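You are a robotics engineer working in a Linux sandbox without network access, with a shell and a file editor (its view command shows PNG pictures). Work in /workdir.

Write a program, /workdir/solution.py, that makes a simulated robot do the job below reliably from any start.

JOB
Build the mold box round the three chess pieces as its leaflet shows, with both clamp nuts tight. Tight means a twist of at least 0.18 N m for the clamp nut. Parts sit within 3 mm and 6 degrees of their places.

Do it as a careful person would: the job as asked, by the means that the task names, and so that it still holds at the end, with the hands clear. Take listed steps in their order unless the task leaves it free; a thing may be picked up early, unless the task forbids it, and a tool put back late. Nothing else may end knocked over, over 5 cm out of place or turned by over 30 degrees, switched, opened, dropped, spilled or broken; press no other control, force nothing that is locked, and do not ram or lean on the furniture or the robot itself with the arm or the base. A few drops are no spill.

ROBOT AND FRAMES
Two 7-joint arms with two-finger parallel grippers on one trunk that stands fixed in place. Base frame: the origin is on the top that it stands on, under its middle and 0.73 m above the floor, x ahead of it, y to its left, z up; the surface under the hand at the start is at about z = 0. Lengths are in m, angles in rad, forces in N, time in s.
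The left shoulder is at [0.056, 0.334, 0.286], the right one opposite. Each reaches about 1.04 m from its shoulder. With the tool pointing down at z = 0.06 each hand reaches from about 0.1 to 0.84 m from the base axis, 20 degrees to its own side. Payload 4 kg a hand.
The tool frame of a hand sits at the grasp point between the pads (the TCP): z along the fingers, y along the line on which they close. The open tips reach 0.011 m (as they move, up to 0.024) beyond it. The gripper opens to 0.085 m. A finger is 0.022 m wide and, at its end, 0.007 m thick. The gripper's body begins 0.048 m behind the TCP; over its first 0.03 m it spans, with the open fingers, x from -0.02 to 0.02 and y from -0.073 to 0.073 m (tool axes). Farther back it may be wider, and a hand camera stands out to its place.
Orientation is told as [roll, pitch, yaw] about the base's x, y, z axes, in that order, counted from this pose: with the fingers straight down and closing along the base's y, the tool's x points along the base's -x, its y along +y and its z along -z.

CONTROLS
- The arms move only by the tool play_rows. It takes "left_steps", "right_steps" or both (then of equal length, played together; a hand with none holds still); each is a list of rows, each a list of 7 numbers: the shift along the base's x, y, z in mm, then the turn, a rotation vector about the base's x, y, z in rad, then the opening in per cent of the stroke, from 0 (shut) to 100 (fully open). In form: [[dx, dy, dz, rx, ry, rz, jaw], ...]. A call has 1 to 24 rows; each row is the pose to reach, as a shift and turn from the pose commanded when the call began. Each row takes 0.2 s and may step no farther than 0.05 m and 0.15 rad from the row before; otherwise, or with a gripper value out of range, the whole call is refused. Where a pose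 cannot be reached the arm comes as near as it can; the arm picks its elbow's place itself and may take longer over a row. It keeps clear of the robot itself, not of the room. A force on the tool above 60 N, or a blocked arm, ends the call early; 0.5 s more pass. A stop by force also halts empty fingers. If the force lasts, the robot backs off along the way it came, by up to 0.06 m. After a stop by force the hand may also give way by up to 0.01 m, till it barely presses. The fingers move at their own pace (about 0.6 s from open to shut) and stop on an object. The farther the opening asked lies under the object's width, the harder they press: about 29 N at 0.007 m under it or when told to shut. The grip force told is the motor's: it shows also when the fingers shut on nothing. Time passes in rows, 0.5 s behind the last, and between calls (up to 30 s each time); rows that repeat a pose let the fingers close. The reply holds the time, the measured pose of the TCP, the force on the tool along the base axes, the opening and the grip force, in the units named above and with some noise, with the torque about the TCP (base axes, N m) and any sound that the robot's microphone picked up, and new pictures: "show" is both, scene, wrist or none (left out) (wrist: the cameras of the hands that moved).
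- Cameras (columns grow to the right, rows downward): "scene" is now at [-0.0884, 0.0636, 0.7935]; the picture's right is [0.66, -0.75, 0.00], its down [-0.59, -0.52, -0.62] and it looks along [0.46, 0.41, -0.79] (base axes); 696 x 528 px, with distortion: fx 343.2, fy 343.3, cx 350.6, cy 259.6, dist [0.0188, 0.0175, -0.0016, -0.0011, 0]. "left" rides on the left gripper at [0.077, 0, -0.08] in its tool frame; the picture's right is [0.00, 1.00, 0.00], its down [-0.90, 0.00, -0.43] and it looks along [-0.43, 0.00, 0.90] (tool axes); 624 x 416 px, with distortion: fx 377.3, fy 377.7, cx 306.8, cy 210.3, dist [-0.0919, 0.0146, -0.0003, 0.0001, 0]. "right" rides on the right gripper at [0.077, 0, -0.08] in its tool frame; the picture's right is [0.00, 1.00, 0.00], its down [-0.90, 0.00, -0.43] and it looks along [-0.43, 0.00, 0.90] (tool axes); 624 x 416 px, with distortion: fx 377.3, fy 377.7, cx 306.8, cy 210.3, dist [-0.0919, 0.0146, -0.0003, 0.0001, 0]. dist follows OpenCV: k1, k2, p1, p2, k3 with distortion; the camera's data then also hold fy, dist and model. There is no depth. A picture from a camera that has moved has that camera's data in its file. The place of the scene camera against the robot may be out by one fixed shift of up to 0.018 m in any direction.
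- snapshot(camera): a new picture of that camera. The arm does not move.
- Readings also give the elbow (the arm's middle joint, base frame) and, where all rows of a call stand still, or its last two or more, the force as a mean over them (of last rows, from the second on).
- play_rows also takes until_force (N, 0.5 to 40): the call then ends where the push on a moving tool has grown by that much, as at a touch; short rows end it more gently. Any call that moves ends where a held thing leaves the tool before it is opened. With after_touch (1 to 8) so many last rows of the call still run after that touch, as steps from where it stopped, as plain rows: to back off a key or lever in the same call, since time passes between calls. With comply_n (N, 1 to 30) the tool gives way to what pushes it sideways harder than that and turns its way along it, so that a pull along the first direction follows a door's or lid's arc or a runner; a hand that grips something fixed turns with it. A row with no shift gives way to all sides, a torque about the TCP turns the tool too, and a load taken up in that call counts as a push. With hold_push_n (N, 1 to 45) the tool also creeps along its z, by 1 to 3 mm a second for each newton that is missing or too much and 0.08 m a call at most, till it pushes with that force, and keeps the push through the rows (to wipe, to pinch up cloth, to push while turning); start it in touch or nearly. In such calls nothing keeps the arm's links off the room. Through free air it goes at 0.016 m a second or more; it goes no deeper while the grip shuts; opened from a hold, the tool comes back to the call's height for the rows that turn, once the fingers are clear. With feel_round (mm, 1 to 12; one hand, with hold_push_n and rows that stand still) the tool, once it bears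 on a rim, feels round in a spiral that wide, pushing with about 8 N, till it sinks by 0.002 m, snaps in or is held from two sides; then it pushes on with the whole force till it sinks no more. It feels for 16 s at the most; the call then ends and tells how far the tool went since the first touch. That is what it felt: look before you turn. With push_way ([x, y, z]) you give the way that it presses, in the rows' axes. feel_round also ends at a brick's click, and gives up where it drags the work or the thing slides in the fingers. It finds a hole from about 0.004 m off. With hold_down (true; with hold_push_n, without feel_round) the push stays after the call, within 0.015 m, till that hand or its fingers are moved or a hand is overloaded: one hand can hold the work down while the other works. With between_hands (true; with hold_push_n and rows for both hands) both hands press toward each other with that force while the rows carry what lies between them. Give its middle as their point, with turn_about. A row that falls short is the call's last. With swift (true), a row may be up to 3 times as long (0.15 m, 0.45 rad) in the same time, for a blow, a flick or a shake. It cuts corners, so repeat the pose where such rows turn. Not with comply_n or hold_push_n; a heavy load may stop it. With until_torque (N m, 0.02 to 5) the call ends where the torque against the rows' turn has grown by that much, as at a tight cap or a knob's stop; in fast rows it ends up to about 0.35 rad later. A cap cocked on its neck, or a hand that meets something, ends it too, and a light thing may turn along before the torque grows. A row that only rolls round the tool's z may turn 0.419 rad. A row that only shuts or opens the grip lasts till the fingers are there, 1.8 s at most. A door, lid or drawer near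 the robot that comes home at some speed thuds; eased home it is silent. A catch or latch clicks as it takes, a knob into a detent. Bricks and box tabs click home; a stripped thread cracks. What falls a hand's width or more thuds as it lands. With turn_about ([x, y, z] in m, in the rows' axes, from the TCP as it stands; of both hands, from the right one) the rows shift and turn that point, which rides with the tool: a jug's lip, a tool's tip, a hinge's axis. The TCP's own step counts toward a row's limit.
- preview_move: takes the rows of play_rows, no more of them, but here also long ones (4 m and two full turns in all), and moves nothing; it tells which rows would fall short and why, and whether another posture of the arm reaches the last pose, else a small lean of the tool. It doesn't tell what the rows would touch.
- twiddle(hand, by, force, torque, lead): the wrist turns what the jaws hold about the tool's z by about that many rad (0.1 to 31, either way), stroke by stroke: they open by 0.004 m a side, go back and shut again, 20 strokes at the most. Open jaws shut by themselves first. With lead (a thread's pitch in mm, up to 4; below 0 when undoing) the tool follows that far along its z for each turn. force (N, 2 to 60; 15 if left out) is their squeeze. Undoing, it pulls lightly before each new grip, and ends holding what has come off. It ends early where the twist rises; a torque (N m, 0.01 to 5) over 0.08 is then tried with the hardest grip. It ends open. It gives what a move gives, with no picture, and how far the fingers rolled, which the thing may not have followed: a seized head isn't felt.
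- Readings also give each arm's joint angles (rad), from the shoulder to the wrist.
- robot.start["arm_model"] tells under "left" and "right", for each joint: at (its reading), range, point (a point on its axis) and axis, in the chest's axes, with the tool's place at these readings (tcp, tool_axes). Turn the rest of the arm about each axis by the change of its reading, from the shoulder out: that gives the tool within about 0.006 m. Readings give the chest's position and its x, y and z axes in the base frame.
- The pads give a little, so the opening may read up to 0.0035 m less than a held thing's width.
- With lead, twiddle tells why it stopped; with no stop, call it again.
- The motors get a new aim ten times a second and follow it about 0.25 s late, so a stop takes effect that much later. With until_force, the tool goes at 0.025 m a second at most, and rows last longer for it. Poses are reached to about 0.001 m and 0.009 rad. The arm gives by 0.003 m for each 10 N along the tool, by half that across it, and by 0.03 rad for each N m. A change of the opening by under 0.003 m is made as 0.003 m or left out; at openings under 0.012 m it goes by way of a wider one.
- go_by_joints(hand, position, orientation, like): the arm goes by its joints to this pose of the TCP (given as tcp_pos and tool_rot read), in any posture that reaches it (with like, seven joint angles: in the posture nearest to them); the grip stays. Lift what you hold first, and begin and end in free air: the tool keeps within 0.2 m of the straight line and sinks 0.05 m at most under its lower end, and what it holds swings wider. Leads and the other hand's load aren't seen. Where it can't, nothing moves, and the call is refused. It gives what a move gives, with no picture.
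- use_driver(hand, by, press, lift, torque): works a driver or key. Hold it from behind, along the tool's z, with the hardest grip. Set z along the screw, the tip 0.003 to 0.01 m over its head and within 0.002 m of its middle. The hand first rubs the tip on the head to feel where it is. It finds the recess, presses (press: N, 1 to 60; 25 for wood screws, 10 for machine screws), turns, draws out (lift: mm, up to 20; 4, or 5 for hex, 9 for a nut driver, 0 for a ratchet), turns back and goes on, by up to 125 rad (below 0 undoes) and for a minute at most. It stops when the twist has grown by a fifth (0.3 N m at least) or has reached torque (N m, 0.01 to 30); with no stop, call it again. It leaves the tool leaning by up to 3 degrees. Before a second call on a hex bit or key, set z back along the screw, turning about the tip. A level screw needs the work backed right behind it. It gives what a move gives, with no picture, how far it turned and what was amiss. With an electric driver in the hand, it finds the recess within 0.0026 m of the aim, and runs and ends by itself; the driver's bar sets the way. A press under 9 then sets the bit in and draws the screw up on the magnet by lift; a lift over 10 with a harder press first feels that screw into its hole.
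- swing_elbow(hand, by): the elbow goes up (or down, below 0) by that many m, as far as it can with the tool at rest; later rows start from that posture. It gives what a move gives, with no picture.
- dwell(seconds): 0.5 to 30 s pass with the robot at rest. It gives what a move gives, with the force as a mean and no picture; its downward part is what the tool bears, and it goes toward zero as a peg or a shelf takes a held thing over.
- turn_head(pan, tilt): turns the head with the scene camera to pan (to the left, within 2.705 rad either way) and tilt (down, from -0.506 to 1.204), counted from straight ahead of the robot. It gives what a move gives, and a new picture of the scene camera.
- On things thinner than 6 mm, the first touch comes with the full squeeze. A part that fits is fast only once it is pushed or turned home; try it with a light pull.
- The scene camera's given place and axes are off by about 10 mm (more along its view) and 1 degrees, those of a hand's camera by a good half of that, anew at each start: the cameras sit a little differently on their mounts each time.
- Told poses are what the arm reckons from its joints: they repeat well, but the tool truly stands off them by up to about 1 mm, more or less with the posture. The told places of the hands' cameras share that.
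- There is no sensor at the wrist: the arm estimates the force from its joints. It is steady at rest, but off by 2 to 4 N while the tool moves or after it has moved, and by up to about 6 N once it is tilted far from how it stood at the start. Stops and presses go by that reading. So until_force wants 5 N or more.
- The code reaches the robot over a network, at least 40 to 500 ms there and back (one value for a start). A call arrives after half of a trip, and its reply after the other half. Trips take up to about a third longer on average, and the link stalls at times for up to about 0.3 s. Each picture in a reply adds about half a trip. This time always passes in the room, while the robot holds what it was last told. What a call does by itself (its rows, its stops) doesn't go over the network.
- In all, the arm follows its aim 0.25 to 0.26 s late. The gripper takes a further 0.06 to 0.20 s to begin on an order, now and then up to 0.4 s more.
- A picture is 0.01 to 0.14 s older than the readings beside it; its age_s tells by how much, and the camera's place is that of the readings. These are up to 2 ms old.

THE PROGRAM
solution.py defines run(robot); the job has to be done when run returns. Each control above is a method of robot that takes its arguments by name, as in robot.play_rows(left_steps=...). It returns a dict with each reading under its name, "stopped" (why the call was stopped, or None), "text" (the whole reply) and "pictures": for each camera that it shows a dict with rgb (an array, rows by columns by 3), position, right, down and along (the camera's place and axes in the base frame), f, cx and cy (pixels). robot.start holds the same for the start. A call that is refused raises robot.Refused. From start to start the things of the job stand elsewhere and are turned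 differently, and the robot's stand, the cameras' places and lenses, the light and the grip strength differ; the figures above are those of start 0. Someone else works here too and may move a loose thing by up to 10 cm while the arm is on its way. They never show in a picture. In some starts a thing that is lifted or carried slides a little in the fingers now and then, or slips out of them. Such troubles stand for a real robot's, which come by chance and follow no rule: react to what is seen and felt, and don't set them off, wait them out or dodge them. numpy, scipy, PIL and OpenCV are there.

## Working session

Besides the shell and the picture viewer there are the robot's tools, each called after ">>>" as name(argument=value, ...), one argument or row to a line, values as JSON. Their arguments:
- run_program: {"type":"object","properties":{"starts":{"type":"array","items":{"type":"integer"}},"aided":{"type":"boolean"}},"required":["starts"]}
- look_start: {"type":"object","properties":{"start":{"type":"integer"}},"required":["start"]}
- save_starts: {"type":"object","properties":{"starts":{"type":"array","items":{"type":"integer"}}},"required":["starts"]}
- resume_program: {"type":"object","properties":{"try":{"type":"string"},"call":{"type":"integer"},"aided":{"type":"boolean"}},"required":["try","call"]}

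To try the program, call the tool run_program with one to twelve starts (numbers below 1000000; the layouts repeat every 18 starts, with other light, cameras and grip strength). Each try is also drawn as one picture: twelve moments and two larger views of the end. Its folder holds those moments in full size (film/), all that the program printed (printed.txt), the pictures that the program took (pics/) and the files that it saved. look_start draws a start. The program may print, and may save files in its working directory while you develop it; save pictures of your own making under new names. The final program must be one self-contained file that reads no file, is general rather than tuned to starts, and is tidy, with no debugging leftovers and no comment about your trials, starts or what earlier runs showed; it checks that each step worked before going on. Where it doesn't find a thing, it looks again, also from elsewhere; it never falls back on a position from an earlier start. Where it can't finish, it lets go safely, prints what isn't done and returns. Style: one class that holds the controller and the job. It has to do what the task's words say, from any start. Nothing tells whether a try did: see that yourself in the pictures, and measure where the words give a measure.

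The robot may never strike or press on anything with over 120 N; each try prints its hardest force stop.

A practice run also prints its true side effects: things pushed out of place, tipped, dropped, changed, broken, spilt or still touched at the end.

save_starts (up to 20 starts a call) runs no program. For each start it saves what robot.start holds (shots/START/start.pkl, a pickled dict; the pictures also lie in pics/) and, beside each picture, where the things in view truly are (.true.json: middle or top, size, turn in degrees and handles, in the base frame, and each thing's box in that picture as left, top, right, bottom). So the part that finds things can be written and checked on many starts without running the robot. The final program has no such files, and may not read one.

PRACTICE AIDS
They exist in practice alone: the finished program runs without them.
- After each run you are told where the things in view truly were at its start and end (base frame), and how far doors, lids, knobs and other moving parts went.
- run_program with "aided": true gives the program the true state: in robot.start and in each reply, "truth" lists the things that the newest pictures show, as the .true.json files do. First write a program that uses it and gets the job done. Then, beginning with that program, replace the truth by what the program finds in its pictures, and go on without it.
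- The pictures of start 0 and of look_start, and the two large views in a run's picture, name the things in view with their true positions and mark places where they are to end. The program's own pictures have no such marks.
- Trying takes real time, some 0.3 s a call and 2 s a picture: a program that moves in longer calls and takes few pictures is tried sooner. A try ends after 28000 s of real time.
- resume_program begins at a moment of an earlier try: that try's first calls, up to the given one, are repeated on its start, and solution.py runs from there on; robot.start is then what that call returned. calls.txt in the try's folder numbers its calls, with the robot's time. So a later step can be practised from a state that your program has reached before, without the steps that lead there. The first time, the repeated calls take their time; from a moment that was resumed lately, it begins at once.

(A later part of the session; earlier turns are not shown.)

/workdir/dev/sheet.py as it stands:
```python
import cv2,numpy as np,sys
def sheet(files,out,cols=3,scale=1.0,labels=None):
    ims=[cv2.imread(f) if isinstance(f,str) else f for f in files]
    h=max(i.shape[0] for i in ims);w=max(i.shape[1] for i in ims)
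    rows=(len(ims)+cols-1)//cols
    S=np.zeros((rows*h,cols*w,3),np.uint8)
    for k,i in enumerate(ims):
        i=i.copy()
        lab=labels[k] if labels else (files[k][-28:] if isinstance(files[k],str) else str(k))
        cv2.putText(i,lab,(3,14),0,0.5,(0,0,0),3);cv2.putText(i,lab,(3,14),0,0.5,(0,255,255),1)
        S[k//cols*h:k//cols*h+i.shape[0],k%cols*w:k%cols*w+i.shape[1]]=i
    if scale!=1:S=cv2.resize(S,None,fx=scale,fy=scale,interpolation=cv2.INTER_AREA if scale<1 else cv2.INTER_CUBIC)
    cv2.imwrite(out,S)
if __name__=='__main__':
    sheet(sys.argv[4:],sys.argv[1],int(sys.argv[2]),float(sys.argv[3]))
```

View /workdir/v/a.png

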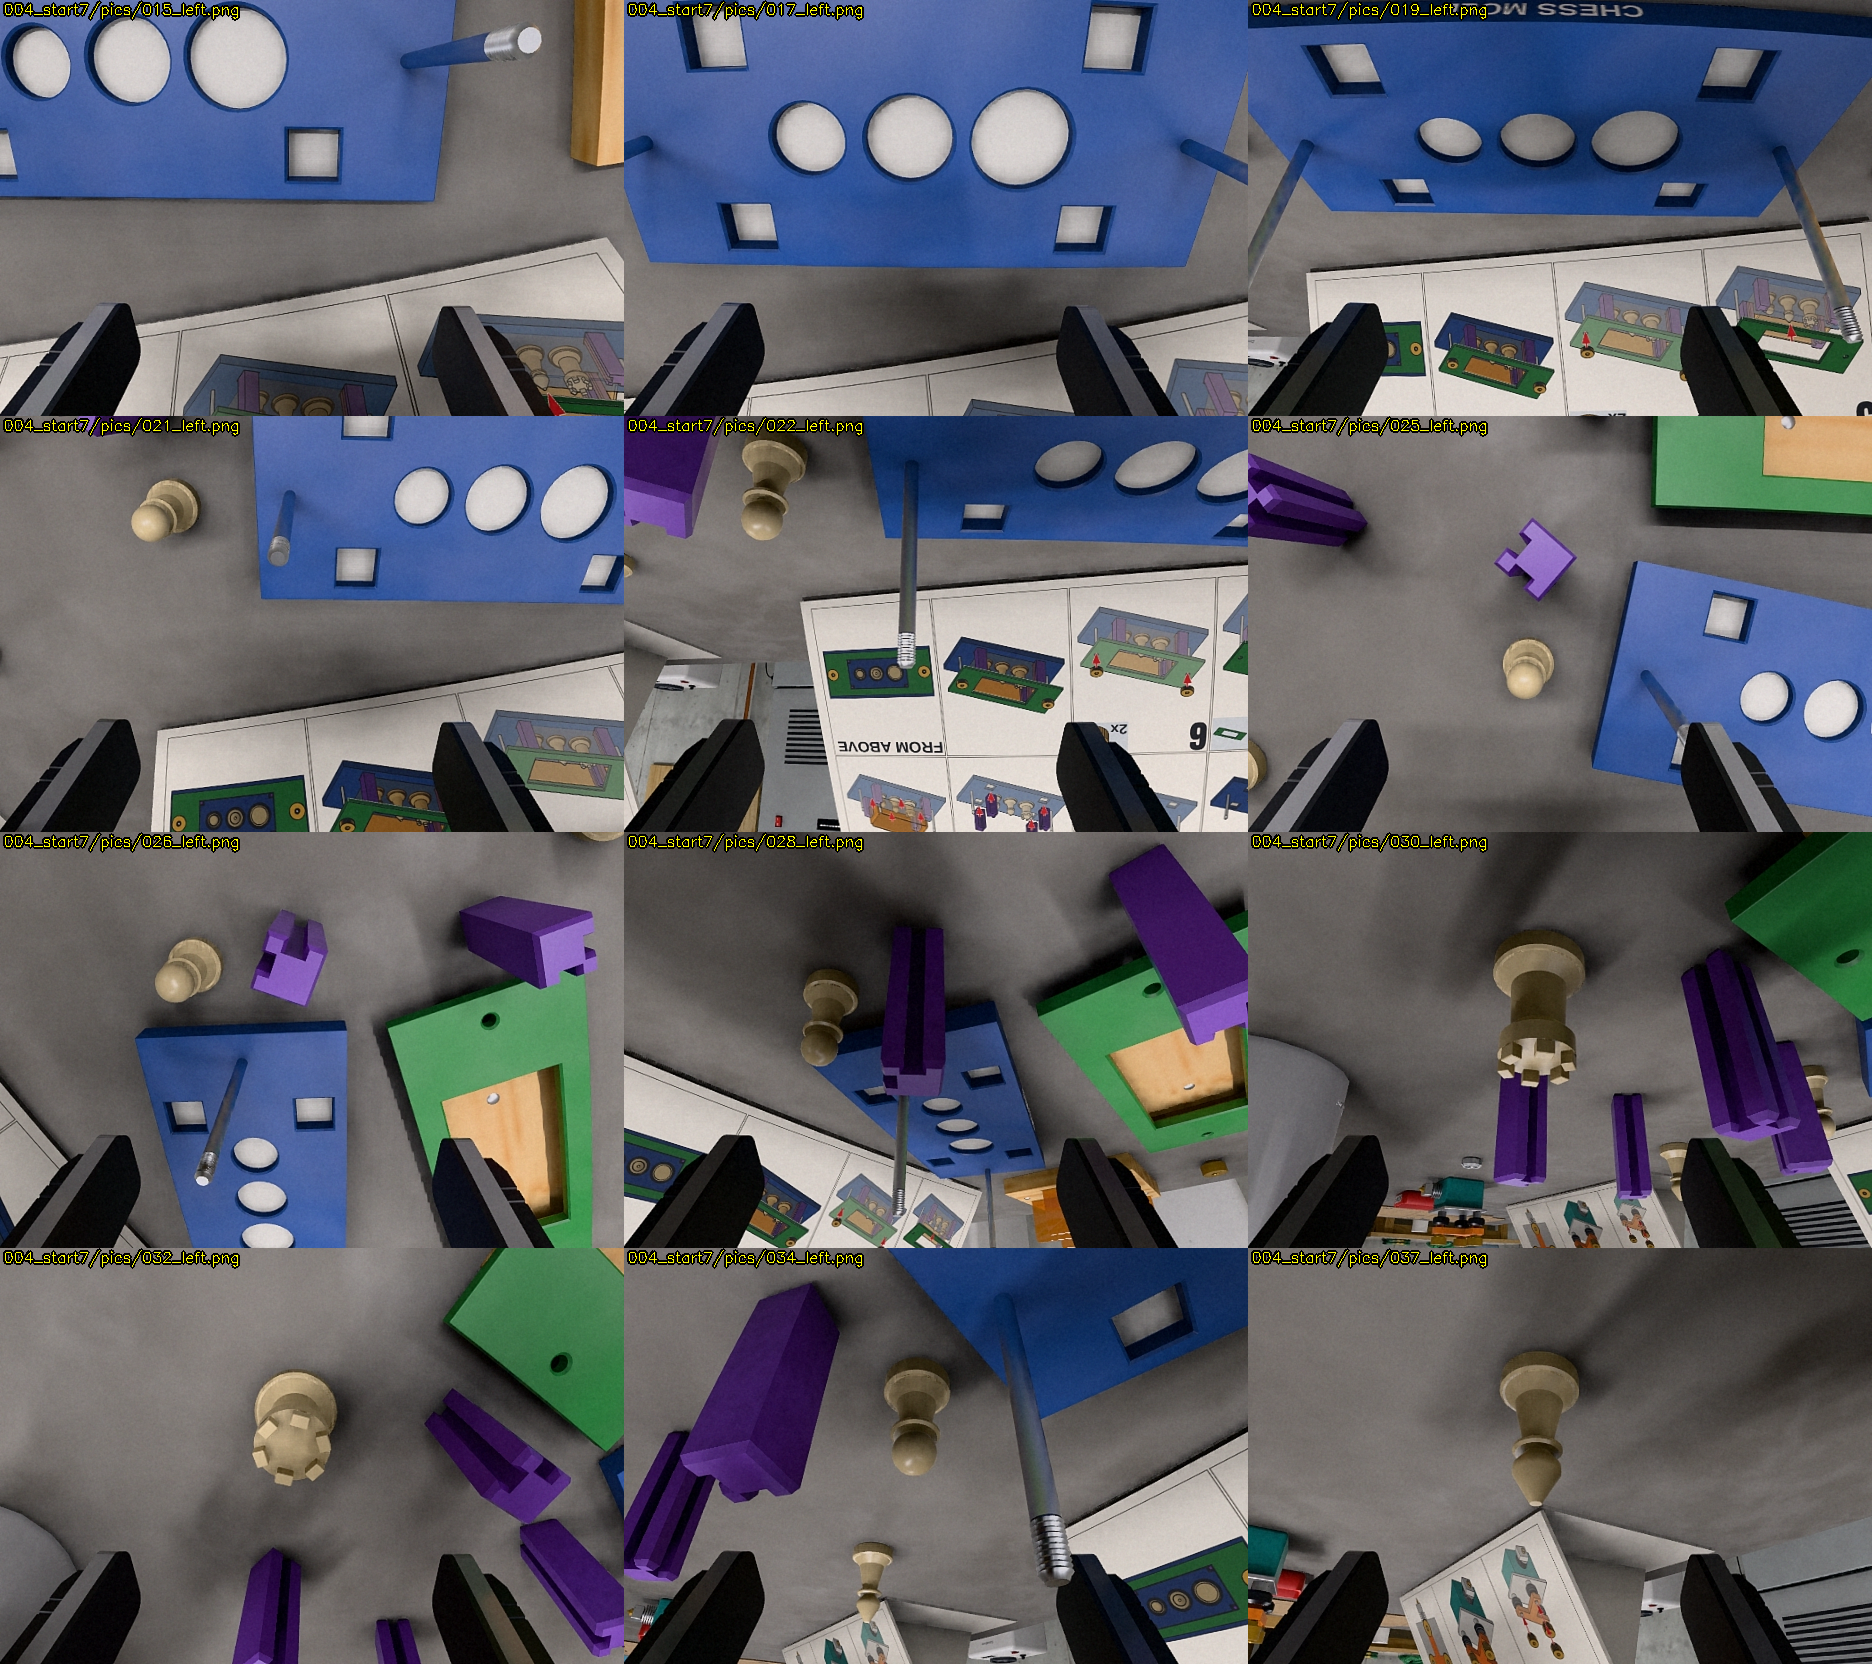

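View /workdir/v/b.png

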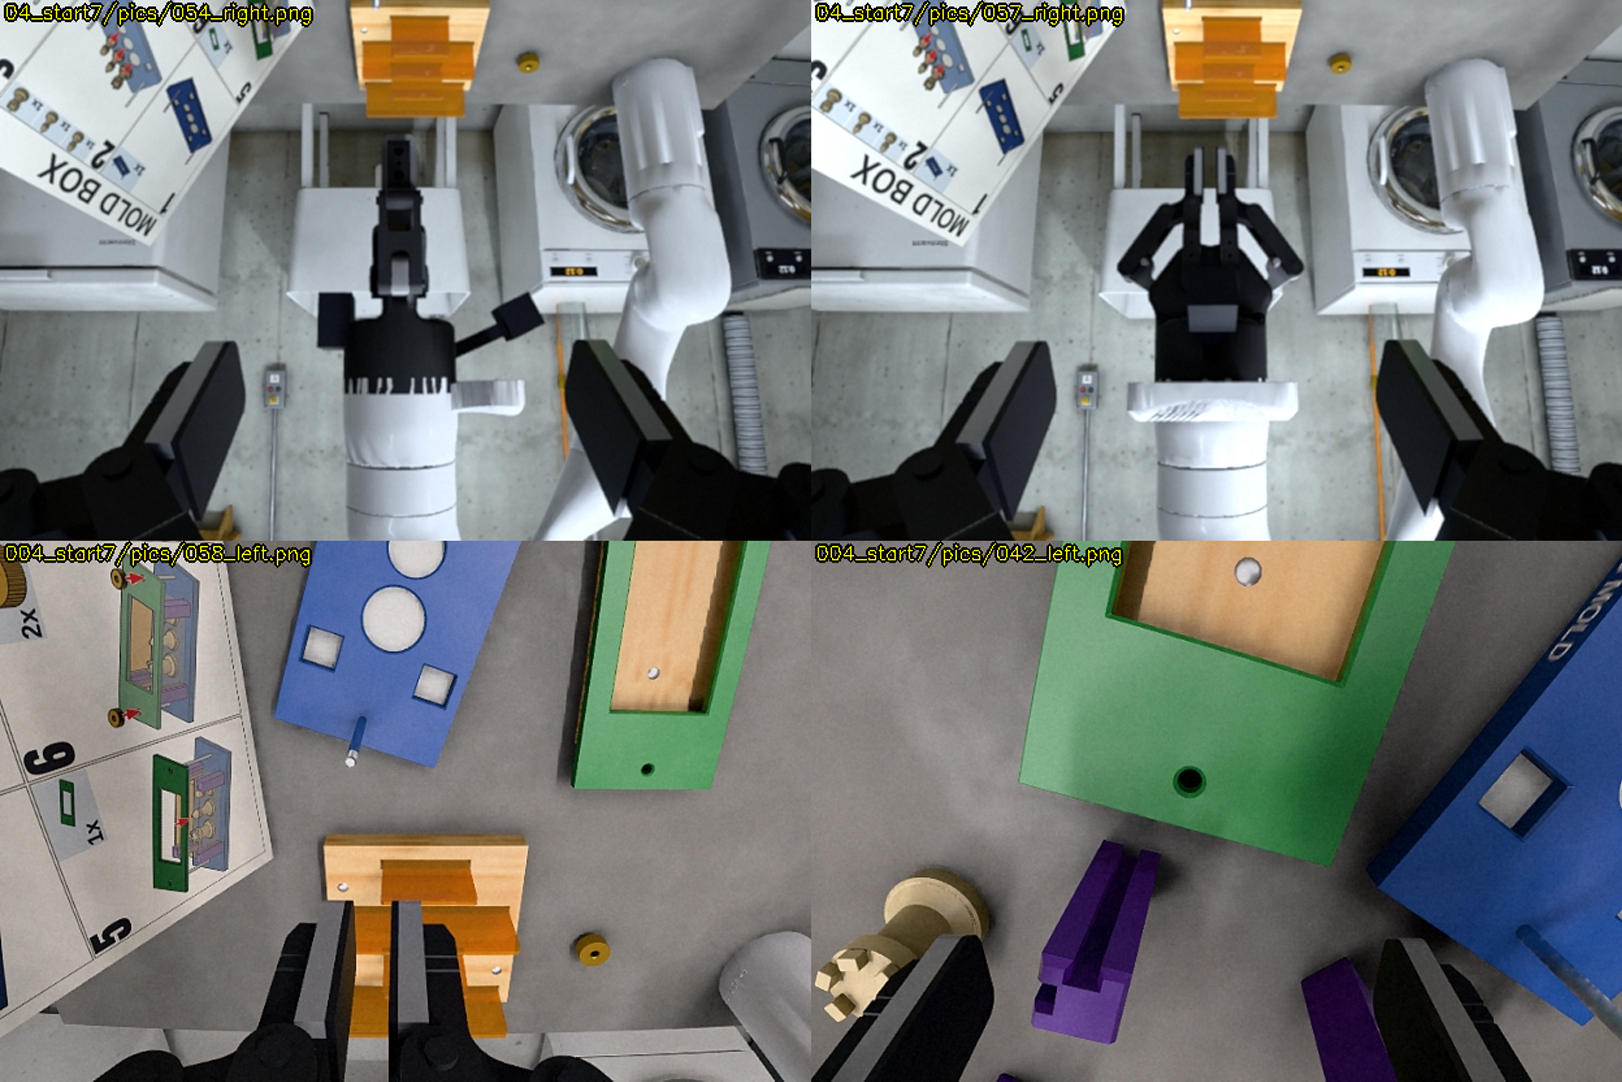

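```bash
cd /workdir; python3 - <<'E'
import pickle,numpy as np,cv2
for s in range(18):
    d=pickle.load(open(f'shots/{s}/start.pkl','rb'))
    if s in(0,1,5,15): print(s,[(c,p['f'],p['cx'],p['cy'],p['model'],list(p['dist'])) for c,p in d['pictures'].items()])
log=pickle.load(open('runs/004_start7/geo.pkl','rb'))
print(len(log), log[0]['pictures']['left'].keys(), log[0]['pictures']['left']['position'],log[0]['pictures']['left']['along'])
def rect(p,z,c,a,w,h,s):
    R=np.array([p['right'],p['down'],p['along']])
    u,v=np.meshgrid(np.arange(w*s)/s-w/2,np.arange(h*s)/s-h/2)
    X=np.stack([c[0]+(u*np.cos(a)+v*np.sin(a))/1000,c[1]+(u*np.sin(a)-v*np.cos(a))/1000,0*u+z],-1)
    Q=(X-p['position'])@R.T
    K=np.array([[p['f'],0,p['cx']],[0,p['fy'],p['cy']],[0,0,1]])
    q=cv2.projectPoints(Q.reshape(-1,3),np.zeros(3),np.zeros(3),K,p['dist'])[0].reshape(h*s,w*s,2).astype('f4')
    im=cv2.remap(p['rgb'][...,::-1],q[...,0],q[...,1],cv2.INTER_CUBIC).copy()
    for x in range(-w//2,w//2,10):
        cv2.line(im,((x+w//2)*s,h*s//2-8),((x+w//2)*s,h*s//2+8),(0,0,255),1)
    for y in range(-h//2,h//2,10):
        cv2.line(im,(w*s//2-8,(y+h//2)*s),(w*s//2+8,(y+h//2)*s),(0,0,255),1)
    return im
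a=rect(log[6]['pictures']['left'],0.012,(0.378,0.015),np.radians(-100),260,120,6)
b=rect(log[17]['pictures']['left'],0.02,(0.23,0.03),np.radians(-90),260,120,6)
cv2.imwrite('v/a.png',np.vstack([a,b]))
import sys; sys.path.insert(0,'dev')
from sheet import *
P='runs/004_start7/pics/'
def crop(n,x0,y0,x1,y1,s=3,c='left'):
    return cv2.resize(cv2.imread(P+f'{n:03d}_{c}.png')[y0:y1,x0:x1],None,fx=s,fy=s,interpolation=cv2.INTER_CUBIC)
def br(i): return (255*(i/255.)**0.6).astype('u1')
sheet([br(i) for i in [crop(25,235,90,345,200,5),crop(26,235,70,345,180,5),crop(15,260,100,370,210,5),crop(28,240,85,350,195,5),crop(34,370,245,480,355,5),crop(34,50,150,190,290,4)]],'v/b.png',3)
E
```

```text
0 [('scene', 343.2, 350.6, 259.6, 'radial', [np.float64(0.0188), np.float64(0.0175), np.float64(-0.0016), np.float64(-0.0011), np.float64(0.0)]), ('right', 377.3, 306.8, 210.3, 'radial', [np.float64(-0.0919), np.float64(0.0146), np.float64(-0.0003), np.float64(0.0001), np.float64(0.0)]), ('left', 377.3, 306.8, 210.3, 'radial', [np.float64(-0.0919), np.float64(0.0146), np.float64(-0.0003), np.float64(0.0001), np.float64(0.0)])]
1 [('scene', 265.2, 350.6, 259.6, 'radial', [np.float64(0.0188), np.float64(0.0175), np.float64(-0.0016), np.float64(-0.0011), np.float64(0.0)]), ('right', 377.3, 306.8, 210.3, 'radial', [np.float64(-0.0919), np.float64(0.0146), np.float64(-0.0003), np.float64(0.0001), np.float64(0.0)]), ('left', 377.3, 306.8, 210.3, 'radial', [np.float64(-0.0919), np.float64(0.0146), np.float64(-0.0003), np.float64(0.0001), np.float64(0.0)])]
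5 [('scene', 267.0, 350.6, 259.6, 'radial', [np.float64(0.0188), np.float64(0.0175), np.float64(-0.0016), np.float64(-0.0011), np.float64(0.0)]), ('right', 377.3, 306.8, 210.3, 'radial', [np.float64(-0.0919), np.float64(0.0146), np.float64(-0.0003), np.float64(0.0001), np.float64(0.0)]), ('left', 377.3, 306.8, 210.3, 'radial', [np.float64(-0.0919), np.float64(0.0146), np.float64(-0.0003), np.float64(0.0001), np.float64(0.0)])]
15 [('scene', 354.2, 350.6, 259.6, 'radial', [np.float64(0.0188), np.float64(0.0175), np.float64(-0.0016), np.float64(-0.0011), np.float64(0.0)]), ('right', 377.3, 306.8, 210.3, 'radial', [np.float64(-0.0919), np.float64(0.0146), np.float64(-0.0003), np.float64(0.0001), np.float64(0.0)]), ('left', 377.3, 306.8, 210.3, 'radial', [np.float64(-0.0919), np.float64(0.0146), np.float64(-0.0003), np.float64(0.0001), np.float64(0.0)])]
26 dict_keys(['position', 'right', 'down', 'along', 'f', 'cx', 'cy', 'fy', 'dist', 'model', 'age_s', 'rgb']) [0.3396 0.022  0.2796] [ 0.241  -0.0415 -0.9697]
```

View /workdir/v/a.png

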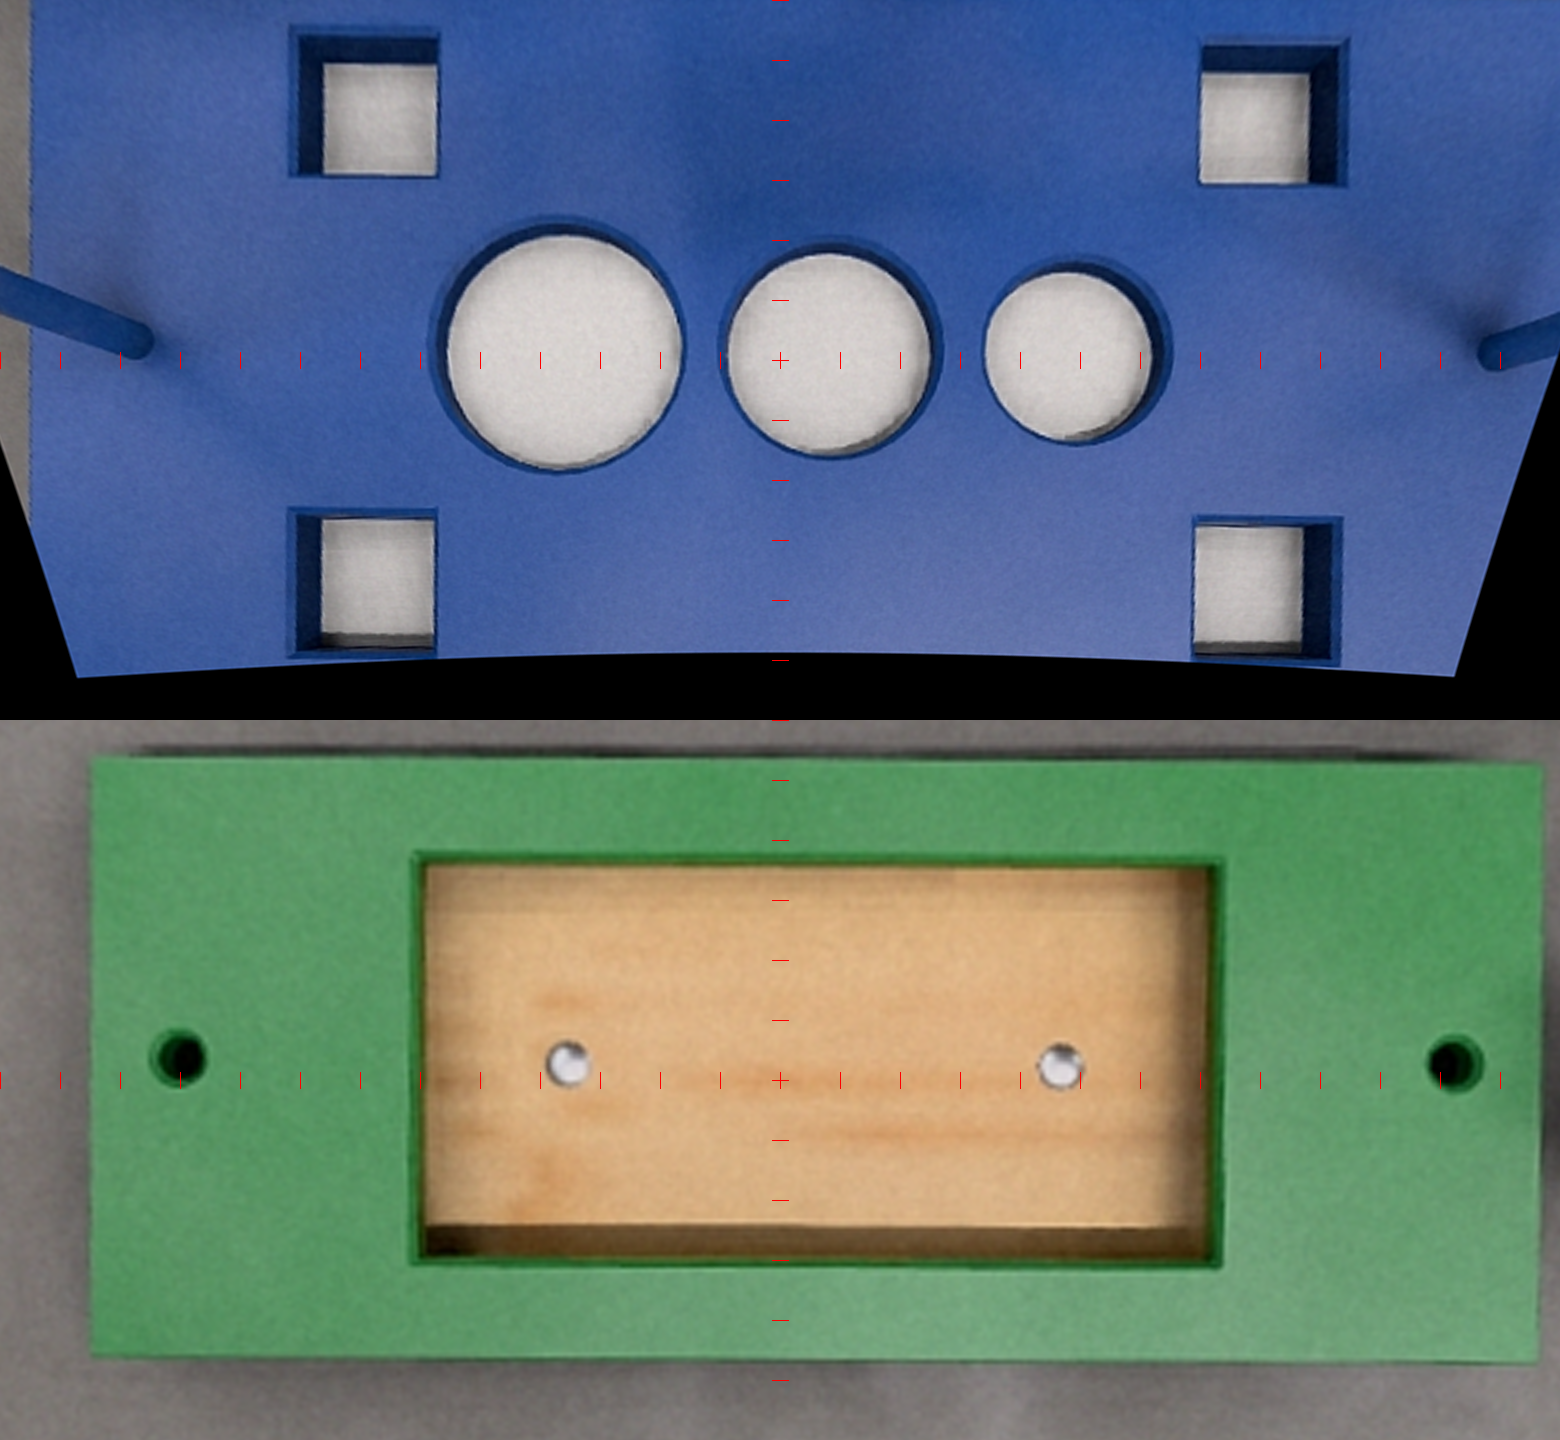

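View /workdir/v/b.png

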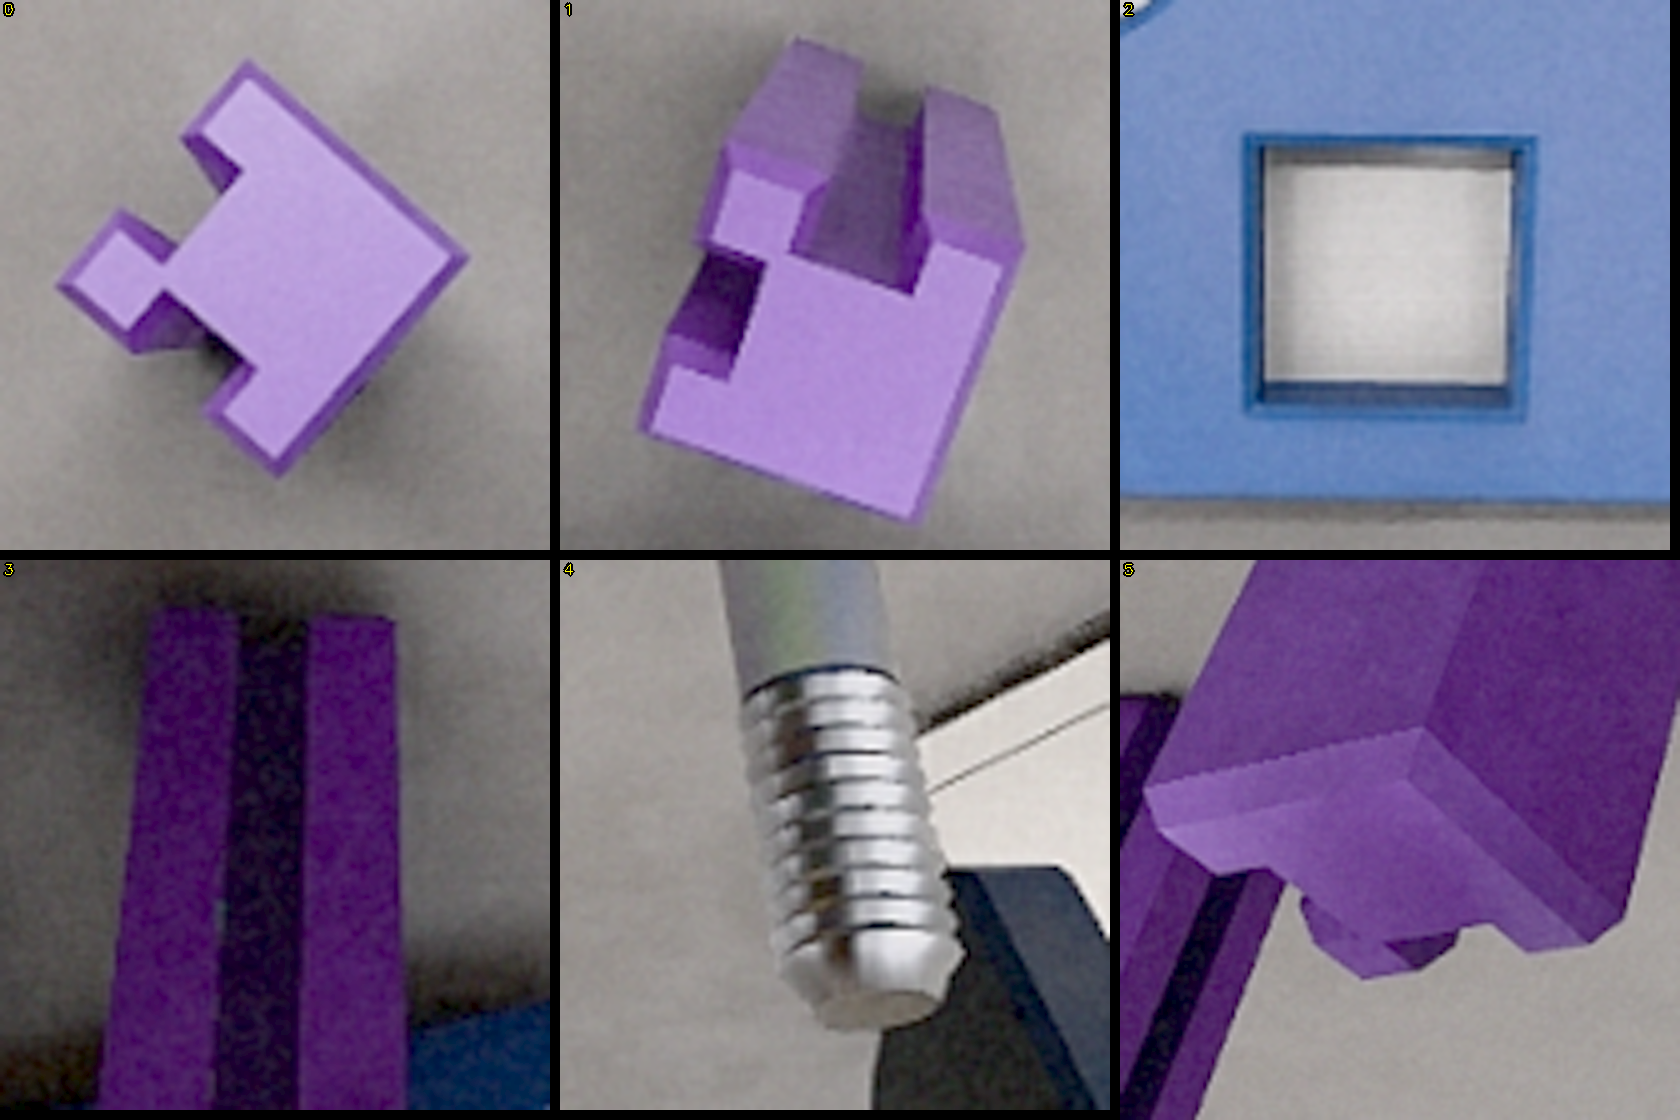

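```bash
cd /workdir; mkdir -p src; cat > src/10_geometry.py <<'E'

# ----------------------------------------------------------------------------
# Poses (4 x 4 matrices) and meshes
# ----------------------------------------------------------------------------

UP = np.array([0.0, 0.0, 1.0])
TOOL_DOWN = np.diag([-1.0, 1.0, -1.0])


def pose_of(position=(0, 0, 0), rotation=None):
    pose = np.eye(4)
    pose[:3, 3] = position
    if rotation is not None:
        pose[:3, :3] = rotation
    return pose


def turn(vector):
    return cv2.Rodrigues(np.asarray(vector, float))[0]


def turn_vector(rotation):
    return Rotation.from_matrix(rotation).as_rotvec()


def flat_pose(x, y, z=0.0, yaw=0.0):
    return pose_of((x, y, z), turn((0, 0, yaw)))


def nudge(six):
    """The pose of a shift (three numbers) and a turn (three more)."""
    return pose_of(six[:3], turn(six[3:]))


def shifted(pose, shift):
    return pose_of(pose[:3, 3] + shift, pose[:3, :3])


def inverse(pose):
    return pose_of(-pose[:3, :3].T @ pose[:3, 3], pose[:3, :3].T)


def carry(pose, points):
    return np.asarray(points) @ pose[:3, :3].T + pose[:3, 3]


def yaw_of(pose):
    return np.arctan2(pose[1, 0], pose[0, 0])


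def tilt_of(pose):
    return np.arccos(np.clip(pose[2, 2], -1, 1))


def apart(a, b):
    """Level distance between two poses."""
    return np.hypot(*(a[:2, 3] - b[:2, 3]))


def rectangle(half_x, half_y, x=0.0, y=0.0):
    return np.array([[-1, -1], [1, -1], [1, 1], [-1, 1]]) * [half_x, half_y] + [x, y]


def circle(radius, x=0.0, y=0.0, sides=32):
    angle = np.arange(sides) * 2 * np.pi / sides
    radius = radius * (1 + np.pi ** 2 / (3 * sides ** 2))
    return radius * np.c_[np.cos(angle), np.sin(angle)] + [x, y]


def solid(shell, *holes, colour):
    """A closed mesh in m from rings (z, anticlockwise polygon) in mm, listed bottom up."""
    points, faces, ends = [], [], ([], [])
    for k, rings in enumerate((shell,) + holes):
        n, first = len(rings[0][1]), len(points)
        for z, polygon in rings:
            points += [(x, y, z) for x, y in polygon]
        for low in range(first, len(points) - n, n):
            for i in range(n):
                a, b = low + i, low + (i + 1) % n
                pair = [(a, b, b + n), (a, b + n, a + n)]
                faces += [face[::-1] for face in pair] if k else pair
        ends[0].append(np.arange(first, first + n))
        ends[1].append(np.arange(len(points) - n, len(points)))
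    points = np.array(points, float)
    for loops, order in zip(ends, (-1, 1)):
        index = np.concatenate(loops)
        for face in index[Delaunay(points[index, :2]).simplices]:
            middle = tuple(points[face, :2].mean(0))
            inside = sum(cv2.pointPolygonTest(points[loop, :2].astype("f4"), middle, False) > 0
                         for loop in loops)
            if inside == 1:
                faces.append(tuple(face[::order]))
    return mesh_of(points / 1000, np.array(faces), np.full(len(faces), colour))


def block(half_x, half_y, low, high, x=0.0, y=0.0, *, colour):
    polygon = rectangle(half_x, half_y, x, y)
    return solid([(low, polygon), (high, polygon)], colour=colour)


def turned(profile, x=0.0, y=0.0, sides=32):
    """The rings of a lathe profile of (z, radius)."""
    return [(z, circle(radius, x, y, sides)) for z, radius in profile]


def mesh_of(points, faces, colours):
    owner = {(face[i], face[(i + 1) % 3]): k for k, face in enumerate(faces) for i in range(3)}
    edges = [(a, b, k, owner[b, a]) for (a, b), k in owner.items() if a < b and (b, a) in owner]
    return SimpleNamespace(points=points, faces=faces, colours=colours, edges=np.array(edges))


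def joined(*meshes):
    first = np.cumsum([0] + [len(mesh.points) for mesh in meshes])
    return mesh_of(np.vstack([mesh.points for mesh in meshes]),
                   np.vstack([mesh.faces + k for mesh, k in zip(meshes, first)]),
                   np.concatenate([mesh.colours for mesh in meshes]))
E
cat > dev/vis0.py <<'E'
from types import SimpleNamespace
import cv2, numpy as np
from scipy.spatial import Delaunay
from scipy.spatial.transform import Rotation
from scipy.optimize import least_squares
exec(open('/workdir/src/10_geometry.py').read())
BLUE,WHITE,PURPLE,GREEN,IVORY,YELLOW,ORANGE,WOOD,STEEL,BLACK=range(10)
KEYS={BLUE:(-1,0,1),WHITE:(1,0,0),PURPLE:(.8,-1,.2),GREEN:(-.5,1,-.5),IVORY:(1,0,-1),YELLOW:(1,0,-1),ORANGE:(1,-.5,-.5),WOOD:(1,0,-1)}
def view_of(p):
    h,w=p['rgb'].shape[:2]
    K=np.array([[p['f'],0,p['cx']],[0,p['fy'],p['cy']],[0,0,1]])
    pad=(28,18); K2=np.array([[p['f'],0,p['cx']+pad[0]],[0,p['f'],p['cy']+pad[1]],[0,0,1]])
    mx,my=cv2.initUndistortRectifyMap(K,np.array(p['dist']),None,K2,(w+2*pad[0],h+2*pad[1]),cv2.CV_32FC1)
    rgb=cv2.remap(p['rgb'].astype('f4'),mx,my,cv2.INTER_CUBIC,borderMode=cv2.BORDER_REPLICATE)
    valid=(mx>1)&(mx<w-2)&(my>1)&(my<h-2)
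    R=Rotation.from_matrix(np.array([p['right'],p['down'],p['along']]).T).as_matrix()
    return SimpleNamespace(rgb=rgb,valid=valid,f=p['f'],centre=K2[:2,2].copy(),told=pose_of(p['position'],R),pose=pose_of(p['position'],R))
def pixels(view,cam_points):
    return cam_points[...,:2]/np.maximum(cam_points[...,2:],1e-3)*view.f+view.centre
def front_faces(view,bodies):
    """Front triangles of (mesh, pose) bodies: barycentric maps, inverse depth, colour."""
    tri=np.concatenate([carry(inverse(view.pose)@pose,m.points)[m.faces] for m,pose in bodies])
    col=np.concatenate([m.colours for m,_ in bodies])
    keep=np.linalg.det(tri)<-1e-14
    return np.linalg.inv(tri[keep]).astype('f4'),col[keep]
def first_hit(view,faces,px):
    inv,col=faces
    rays=np.c_[(px-view.centre)/view.f,np.ones(len(px))].astype('f4')
    w=[rays@inv[:,:,k].T for k in range(3)]
    near=(w[0]+w[1]+w[2])*((w[0]>=0)&(w[1]>=0)&(w[2]>=0))
    k=near.argmax(1); n=near[np.arange(len(px)),k]
    return np.where(n>0,col[k],-1),1/np.maximum(n,1e-6),np.where(n>0,k,-1)
def outline(view,mesh,pose,others=(),spacing=4.0):
    cam=carry(inverse(view.pose)@pose,mesh.points)
    front=np.linalg.det(cam[mesh.faces])<0
    e=mesh.edges[front[mesh.edges[:,2]]!=front[mesh.edges[:,3]]]
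    e=e[(cam[e[:,0],2]>0.02)&(cam[e[:,1],2]>0.02)]
    own=front[e[:,2]]
    a=np.where(own,e[:,0],e[:,1]); b=np.where(own,e[:,1],e[:,0]); col=mesh.colours[e[:,2]]
    run=pixels(view,cam[b])-pixels(view,cam[a]); length=np.hypot(*run.T)+1e-9
    ends=np.cumsum(length); at=np.arange(spacing/2,ends[-1],spacing); k=np.searchsorted(ends,at)
    t=(at-ends[k]+length[k])/length[k]
    za,zb=cam[a[k],2],cam[b[k],2]; t=t*za/(t*za+(1-t)*zb)
    normal=np.c_[-run[k,1],run[k,0]]/length[k,None]
    P=cam[a[k]]*(1-t[:,None])+cam[b[k]]*t[:,None]; px=pixels(view,P)
    h,w=view.valid.shape
    ok=(px[:,0]>5)&(px[:,0]<w-6)&(px[:,1]>5)&(px[:,1]<h-6)&np.isin(col[k],list(KEYS))
    k,t,normal,P,px=k[ok],t[ok],normal[ok],P[ok],px[ok]
    faces=front_faces(view,[(mesh,pose)]+list(others))
    ok=first_hit(view,faces,px+0.05*normal)[1]>P[:,2]-0.001
    for d in (-3,-1.2,1.2,3):
        q=px+d*normal
        c=first_hit(view,faces,q)[0]
        ok&=((c==col[k]) if d<0 else (c!=col[k]))&(c!=STEEL)&(c!=BLACK)&view.valid[q[:,1].astype(int),q[:,0].astype(int)]
    return SimpleNamespace(a=a[k][ok],b=b[k][ok],t=t[ok],normal=normal[ok],px=px[ok],colour=col[k][ok])
def find_edges(view,o,reach):
    steps=np.arange(-reach-1.5,reach+1.51,0.5)
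    tang=o.normal[:,::-1]*[1,-1]
    prof=0
    for s in(-1.2,0,1.2):
        g=(o.px[:,None]+steps[None,:,None]*o.normal[:,None]+s*tang[:,None]).astype('f4')
        prof=prof+cv2.remap(view.rgb,g[...,0],g[...,1],cv2.INTER_LINEAR,borderMode=cv2.BORDER_REPLICATE)/3
    key=np.einsum('nsc,nc->ns',prof,np.array([KEYS[c] for c in o.colour]))
    drop=(key[:,:-4]+key[:,1:-3]-key[:,3:-1]-key[:,4:])/2
    at=steps[2:-2]
    peak=(drop[:,1:-1]>=drop[:,:-2])&(drop[:,1:-1]>drop[:,2:])
    sc=np.where(peak,drop[:,1:-1]*np.exp(-0.5*(at[1:-1]/reach)**2),-1e9)
    k=sc.argmax(1)+1; i=np.arange(len(k))
    l,m,r=drop[i,k-1],drop[i,k],drop[i,k+1]
    off=at[k]+0.25*(l-r)/np.minimum(l-2*m+r,-1e-6)
    st=np.where(sc.max(1)>0,m,0)
    return np.where(st>0,off,0),st
def draw(view,os_,scale=2,box=None):
    im=np.clip(view.rgb[...,::-1],0,255).astype('u1')
    im=cv2.resize(im,None,fx=scale,fy=scale,interpolation=cv2.INTER_CUBIC)
    for o in os_:
        for p in o.px: cv2.circle(im,tuple(np.round((p+0.5)*scale-0.5).astype(int)),1,(0,0,255),-1)
    if box is not None:
        x0,y0,x1,y1=[int(max(0,v*scale)) for v in box]; im=im[y0:y1,x0:x1]
    return im
def bundle(views,build,x0,free,camfun,reaches,verbose=True,sig=None):
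    """build(params)->(mesh,pose); camfun(params,view,i)->camera pose"""
    x=dict(x0)
    for reach in reaches:
        mesh,pose=build(x); obs=[]
        for i,v in enumerate(views):
            v.pose=camfun(x,v,i); o=outline(v,mesh,pose)
            if len(o.px)==0: obs.append(None); continue
            off,st=find_edges(v,o,reach)
            o.q=o.px+off[:,None]*o.normal; o.w=np.clip((st-5)/15,0,1); obs.append(o)
        def res(z):
            y=dict(x); y.update(zip(free,z)); m,p=build(y); out=[]
            for i,(v,o) in enumerate(zip(views,obs)):
                if o is None: continue
                P=m.points[o.a]*(1-o.t[:,None])+m.points[o.b]*o.t[:,None]
                px=pixels(v,carry(inverse(camfun(y,v,i))@p,P))
                if 'fs' in y: px=(px-v.centre)*(1+y['fs']/100)+v.centre
                out.append((((px-o.q)*o.normal).sum(1)+np.where(o.colour==WHITE,y.get('growW',0),y.get('grow',0)))*o.w)
            for k,s in (sig or {}).items(): out.append([(y[k]-x0[k])/s*0.3])
            return np.concatenate(out)
        r=least_squares(res,[x[k] for k in free],loss='cauchy',f_scale=max(0.3,reach/6),diff_step=None,max_nfev=12,x_scale='jac')
        x.update(zip(free,r.x))
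        if verbose: print('reach',reach,'n',len(r.fun),'med',np.median(abs(r.fun)).round(3),'rms<1',np.sqrt((r.fun[abs(r.fun)<1]**2).mean()).round(3),'frac',(abs(r.fun)<1).mean().round(2))
    for i,v in enumerate(views): v.pose=camfun(x,v,i)
    try: sd=dict(zip(free,0.25*np.sqrt(np.diag(np.linalg.inv(r.jac.T@r.jac)))))
    except Exception: sd={k:0 for k in free}
    if verbose: print({k:f'{x[k]:.2f}±{sd[k]:.2f}' for k in free if not k.startswith('v')})
    return x
E
cat > dev/fitbase.py <<'E'
import sys,pickle; sys.path.insert(0,'dev')
from vis0 import *
from sheet import sheet
log=pickle.load(open('runs/004_start7/geo.pkl','rb'))
views=[view_of(log[i]['pictures']['left']) for i in range(10)]
import functools
@functools.lru_cache(200)
def base(L,W,T,sx,sy,sh,sf,ch,cz,x1,x2,x3,r1,r2,r3,pf,stud):
    holes=[];plugs=[]
    for a in(-1,1):
        for b in(-1,1):
            holes.append([(0,rectangle(sh,sh,a*sx,b*sy)),(T-cz,rectangle(sh,sh,a*sx,b*sy)),(T,rectangle(sh+ch,sh+ch,a*sx,b*sy))])
            plugs.append(block(sh,sh,1,sf,a*sx,b*sy,colour=WHITE))
    for x,r in((x1,r1),(x2,r2),(x3,r3)):
        holes.append(turned([(0,r),(T-cz,r),(T,r+ch)],x)); plugs.append(solid(turned([(1,r),(pf,r)],x),colour=WHITE))
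    studs=[solid(turned([(T,3),(97,3)],a*stud,sides=8),colour=STEEL) for a in(-1,1)]
    return joined(solid([(0,rectangle(L,W)),(T,rectangle(L,W))],*holes,colour=BLUE),*plugs,*studs)
G=dict(L=118,W=54,T=12,sx=70,sy=37,sh=10.5,sf=4,ch=1.2,cz=2,x1=-41,x2=2,x3=40,r1=18.5,r2=16,r3=13.5,pf=8,stud=102)
def build(x): return base(*[x[k] for k in G]),flat_pose(x['x']/1000,x['y']/1000,x['z']/1000,np.radians(x['yaw']))
C=['c0','c1','c2','c3','c4','c5']
def six(x,p): return np.array([x[f'{p}{k}'] for k in range(6)])*([1e-3]*3+[np.pi/180]*3)
def cam(x,v,i): return v.told@nudge(six(x,'c'))@nudge(six(x,f'v{i}_'))
x=dict(G,x=378,y=15,z=0,yaw=-100,grow=0,growW=0,fs=0,**{c:0 for c in C},**{f'v{i}_{k}':0 for i in range(10) for k in range(6)})
x=bundle(views[:4],build,x,C[:3],cam,[20,14])
x=bundle(views[:4],build,x,C+['x','y','yaw'],cam,[12,8])
x=bundle(views,build,x,C+['x','y','yaw','sx','sy','x1','x2','x3'],cam,[8,5])
F=C+['x','y','yaw','T','sx','sy','sh','sf','cz','x1','x2','x3','r1','r2','r3','pf','grow','growW','z','L','W']
x=bundle(views,build,x,F,cam,[4,2.5])
V=[f'v{i}_{k}' for i in range(10) for k in range(6)]
F.remove('L')
x['L']=118
x=bundle(views,build,x,F+V+['fs'],cam,[2.5,2],sig={v:(0.4 if int(v[-1])<3 else 0.08) for v in V})
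for i in range(10): print(np.round([x[f'v{i}_{k}'] for k in range(6)],2))
pickle.dump(x,open('dev/basefit.pkl','wb'))
sheet([draw(v,[outline(v,*build(x))],1.4) for v in (views[1],views[4],views[6],views[7])],'v/a.png',2)
E
time python3 dev/fitbase.py
```

```text
reach 20 n 1624 med 1.151 rms<1 0.547 frac 0.44
reach 14 n 1701 med 1.098 rms<1 0.569 frac 0.46
{'c0': '5.59±0.01', 'c1': '-5.11±0.01', 'c2': '12.47±0.03'}
reach 12 n 1703 med 0.613 rms<1 0.493 frac 0.66
reach 8 n 1727 med 0.582 rms<1 0.474 frac 0.67
{'c0': '8.59±0.18', 'c1': '-0.93±0.11', 'c2': '13.40±0.03', 'c3': '0.81±0.02', 'c4': '-0.75±0.05', 'c5': '1.79±0.17', 'x': '377.83±0.01', 'y': '15.47±0.01', 'yaw': '-102.45±0.18'}
reach 8 n 4351 med 0.459 rms<1 0.429 frac 0.72
reach 5 n 4385 med 0.603 rms<1 0.479 frac 0.66
{'c0': '6.11±0.03', 'c1': '-5.23±0.02', 'c2': '13.42±0.02', 'c3': '0.01±0.01', 'c4': '0.05±0.01', 'c5': '-0.78±0.01', 'x': '377.58±0.01', 'y': '15.20±0.01', 'yaw': '-99.76±0.01', 'sx': '68.22±0.01', 'sy': '36.19±0.01', 'x1': '-39.02±0.02', 'x2': '1.88±0.02', 'x3': '38.88±0.02'}
reach 4 n 4388 med 0.246 rms<1 0.364 frac 0.99
reach 2.5 n 4351 med 0.202 rms<1 0.327 frac 0.99
{'c0': '5.91±0.02', 'c1': '-2.68±0.03', 'c2': '10.87±0.02', 'c3': '0.34±0.01', 'c4': '0.04±0.01', 'c5': '-0.42±0.01', 'x': '377.78±0.01', 'y': '15.32±0.01', 'yaw': '-100.11±0.01', 'T': '13.68±0.04', 'sx': '68.04±0.01', 'sy': '35.97±0.01', 'sh': '9.99±0.01', 'sf': '5.94±0.04', 'cz': '1.70±0.04', 'x1': '-38.96±0.01', 'x2': '2.03±0.01', 'x3': '39.04±0.02', 'r1': '18.20±0.01', 'r2': '15.70±0.02', 'r3': '13.20±0.02', 'pf': '8.89±0.04', 'grow': '-0.27±0.02', 'growW': '0.14±0.03', 'z': '1.68±0.04', 'L': '118.12±0.02', 'W': '54.13±0.02'}
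reach 2.5 n 4383 med 0.092 rms<1 0.16 frac 1.0
reach 2 n 4416 med 0.094 rms<1 0.158 frac 1.0
{'c0': '6.26±0.19', 'c1': '-2.16±0.29', 'c2': '10.31±0.43', 'c3': '0.38±0.04', 'c4': '-0.04±0.04', 'c5': '-0.35±0.06', 'x': '377.82±0.22', 'y': '15.46±0.18', 'yaw': '-100.19±0.07', 'T': '13.73±0.06', 'sx': '68.00±0.01', 'sy': '35.97±0.01', 'sh': '10.07±0.01', 'sf': '6.03±0.06', 'cz': '1.48±0.03', 'x1': '-39.00±0.01', 'x2': '1.99±0.01', 'x3': '38.99±0.01', 'r1': '18.24±0.01', 'r2': '15.75±0.01', 'r3': '13.25±0.01', 'pf': '8.94±0.06', 'grow': '-0.32±0.02', 'growW': '-0.07±0.03', 'z': '2.52±0.47', 'W': '54.07±0.01', 'fs': '0.09±0.08'}
[ 0.2   0.12 -0.06  0.07 -0.01  0.  ]
[-0.11 -0.14 -0.13 -0.02  0.04  0.01]
[ 0.09  1.22  0.33  0.27 -0.02  0.  ]
[-0.08 -0.25  0.42 -0.03 -0.03  0.01]
[ 0.03  0.21  0.21  0.06 -0.1  -0.02]
[-0.07  0.07 -0.3   0.08  0.06  0.04]
[-0.07 -0.06 -0.2   0.01 -0.    0.  ]
[ 0.06  0.29 -0.01 -0.05  0.02 -0.03]
[ 0.17 -0.43 -0.5  -0.12 -0.    0.01]
[-0.21 -0.11  0.21 -0.1   0.02 -0.01]
real	0m15.472s
user	0m20.854s
sys	0m1.202s
```

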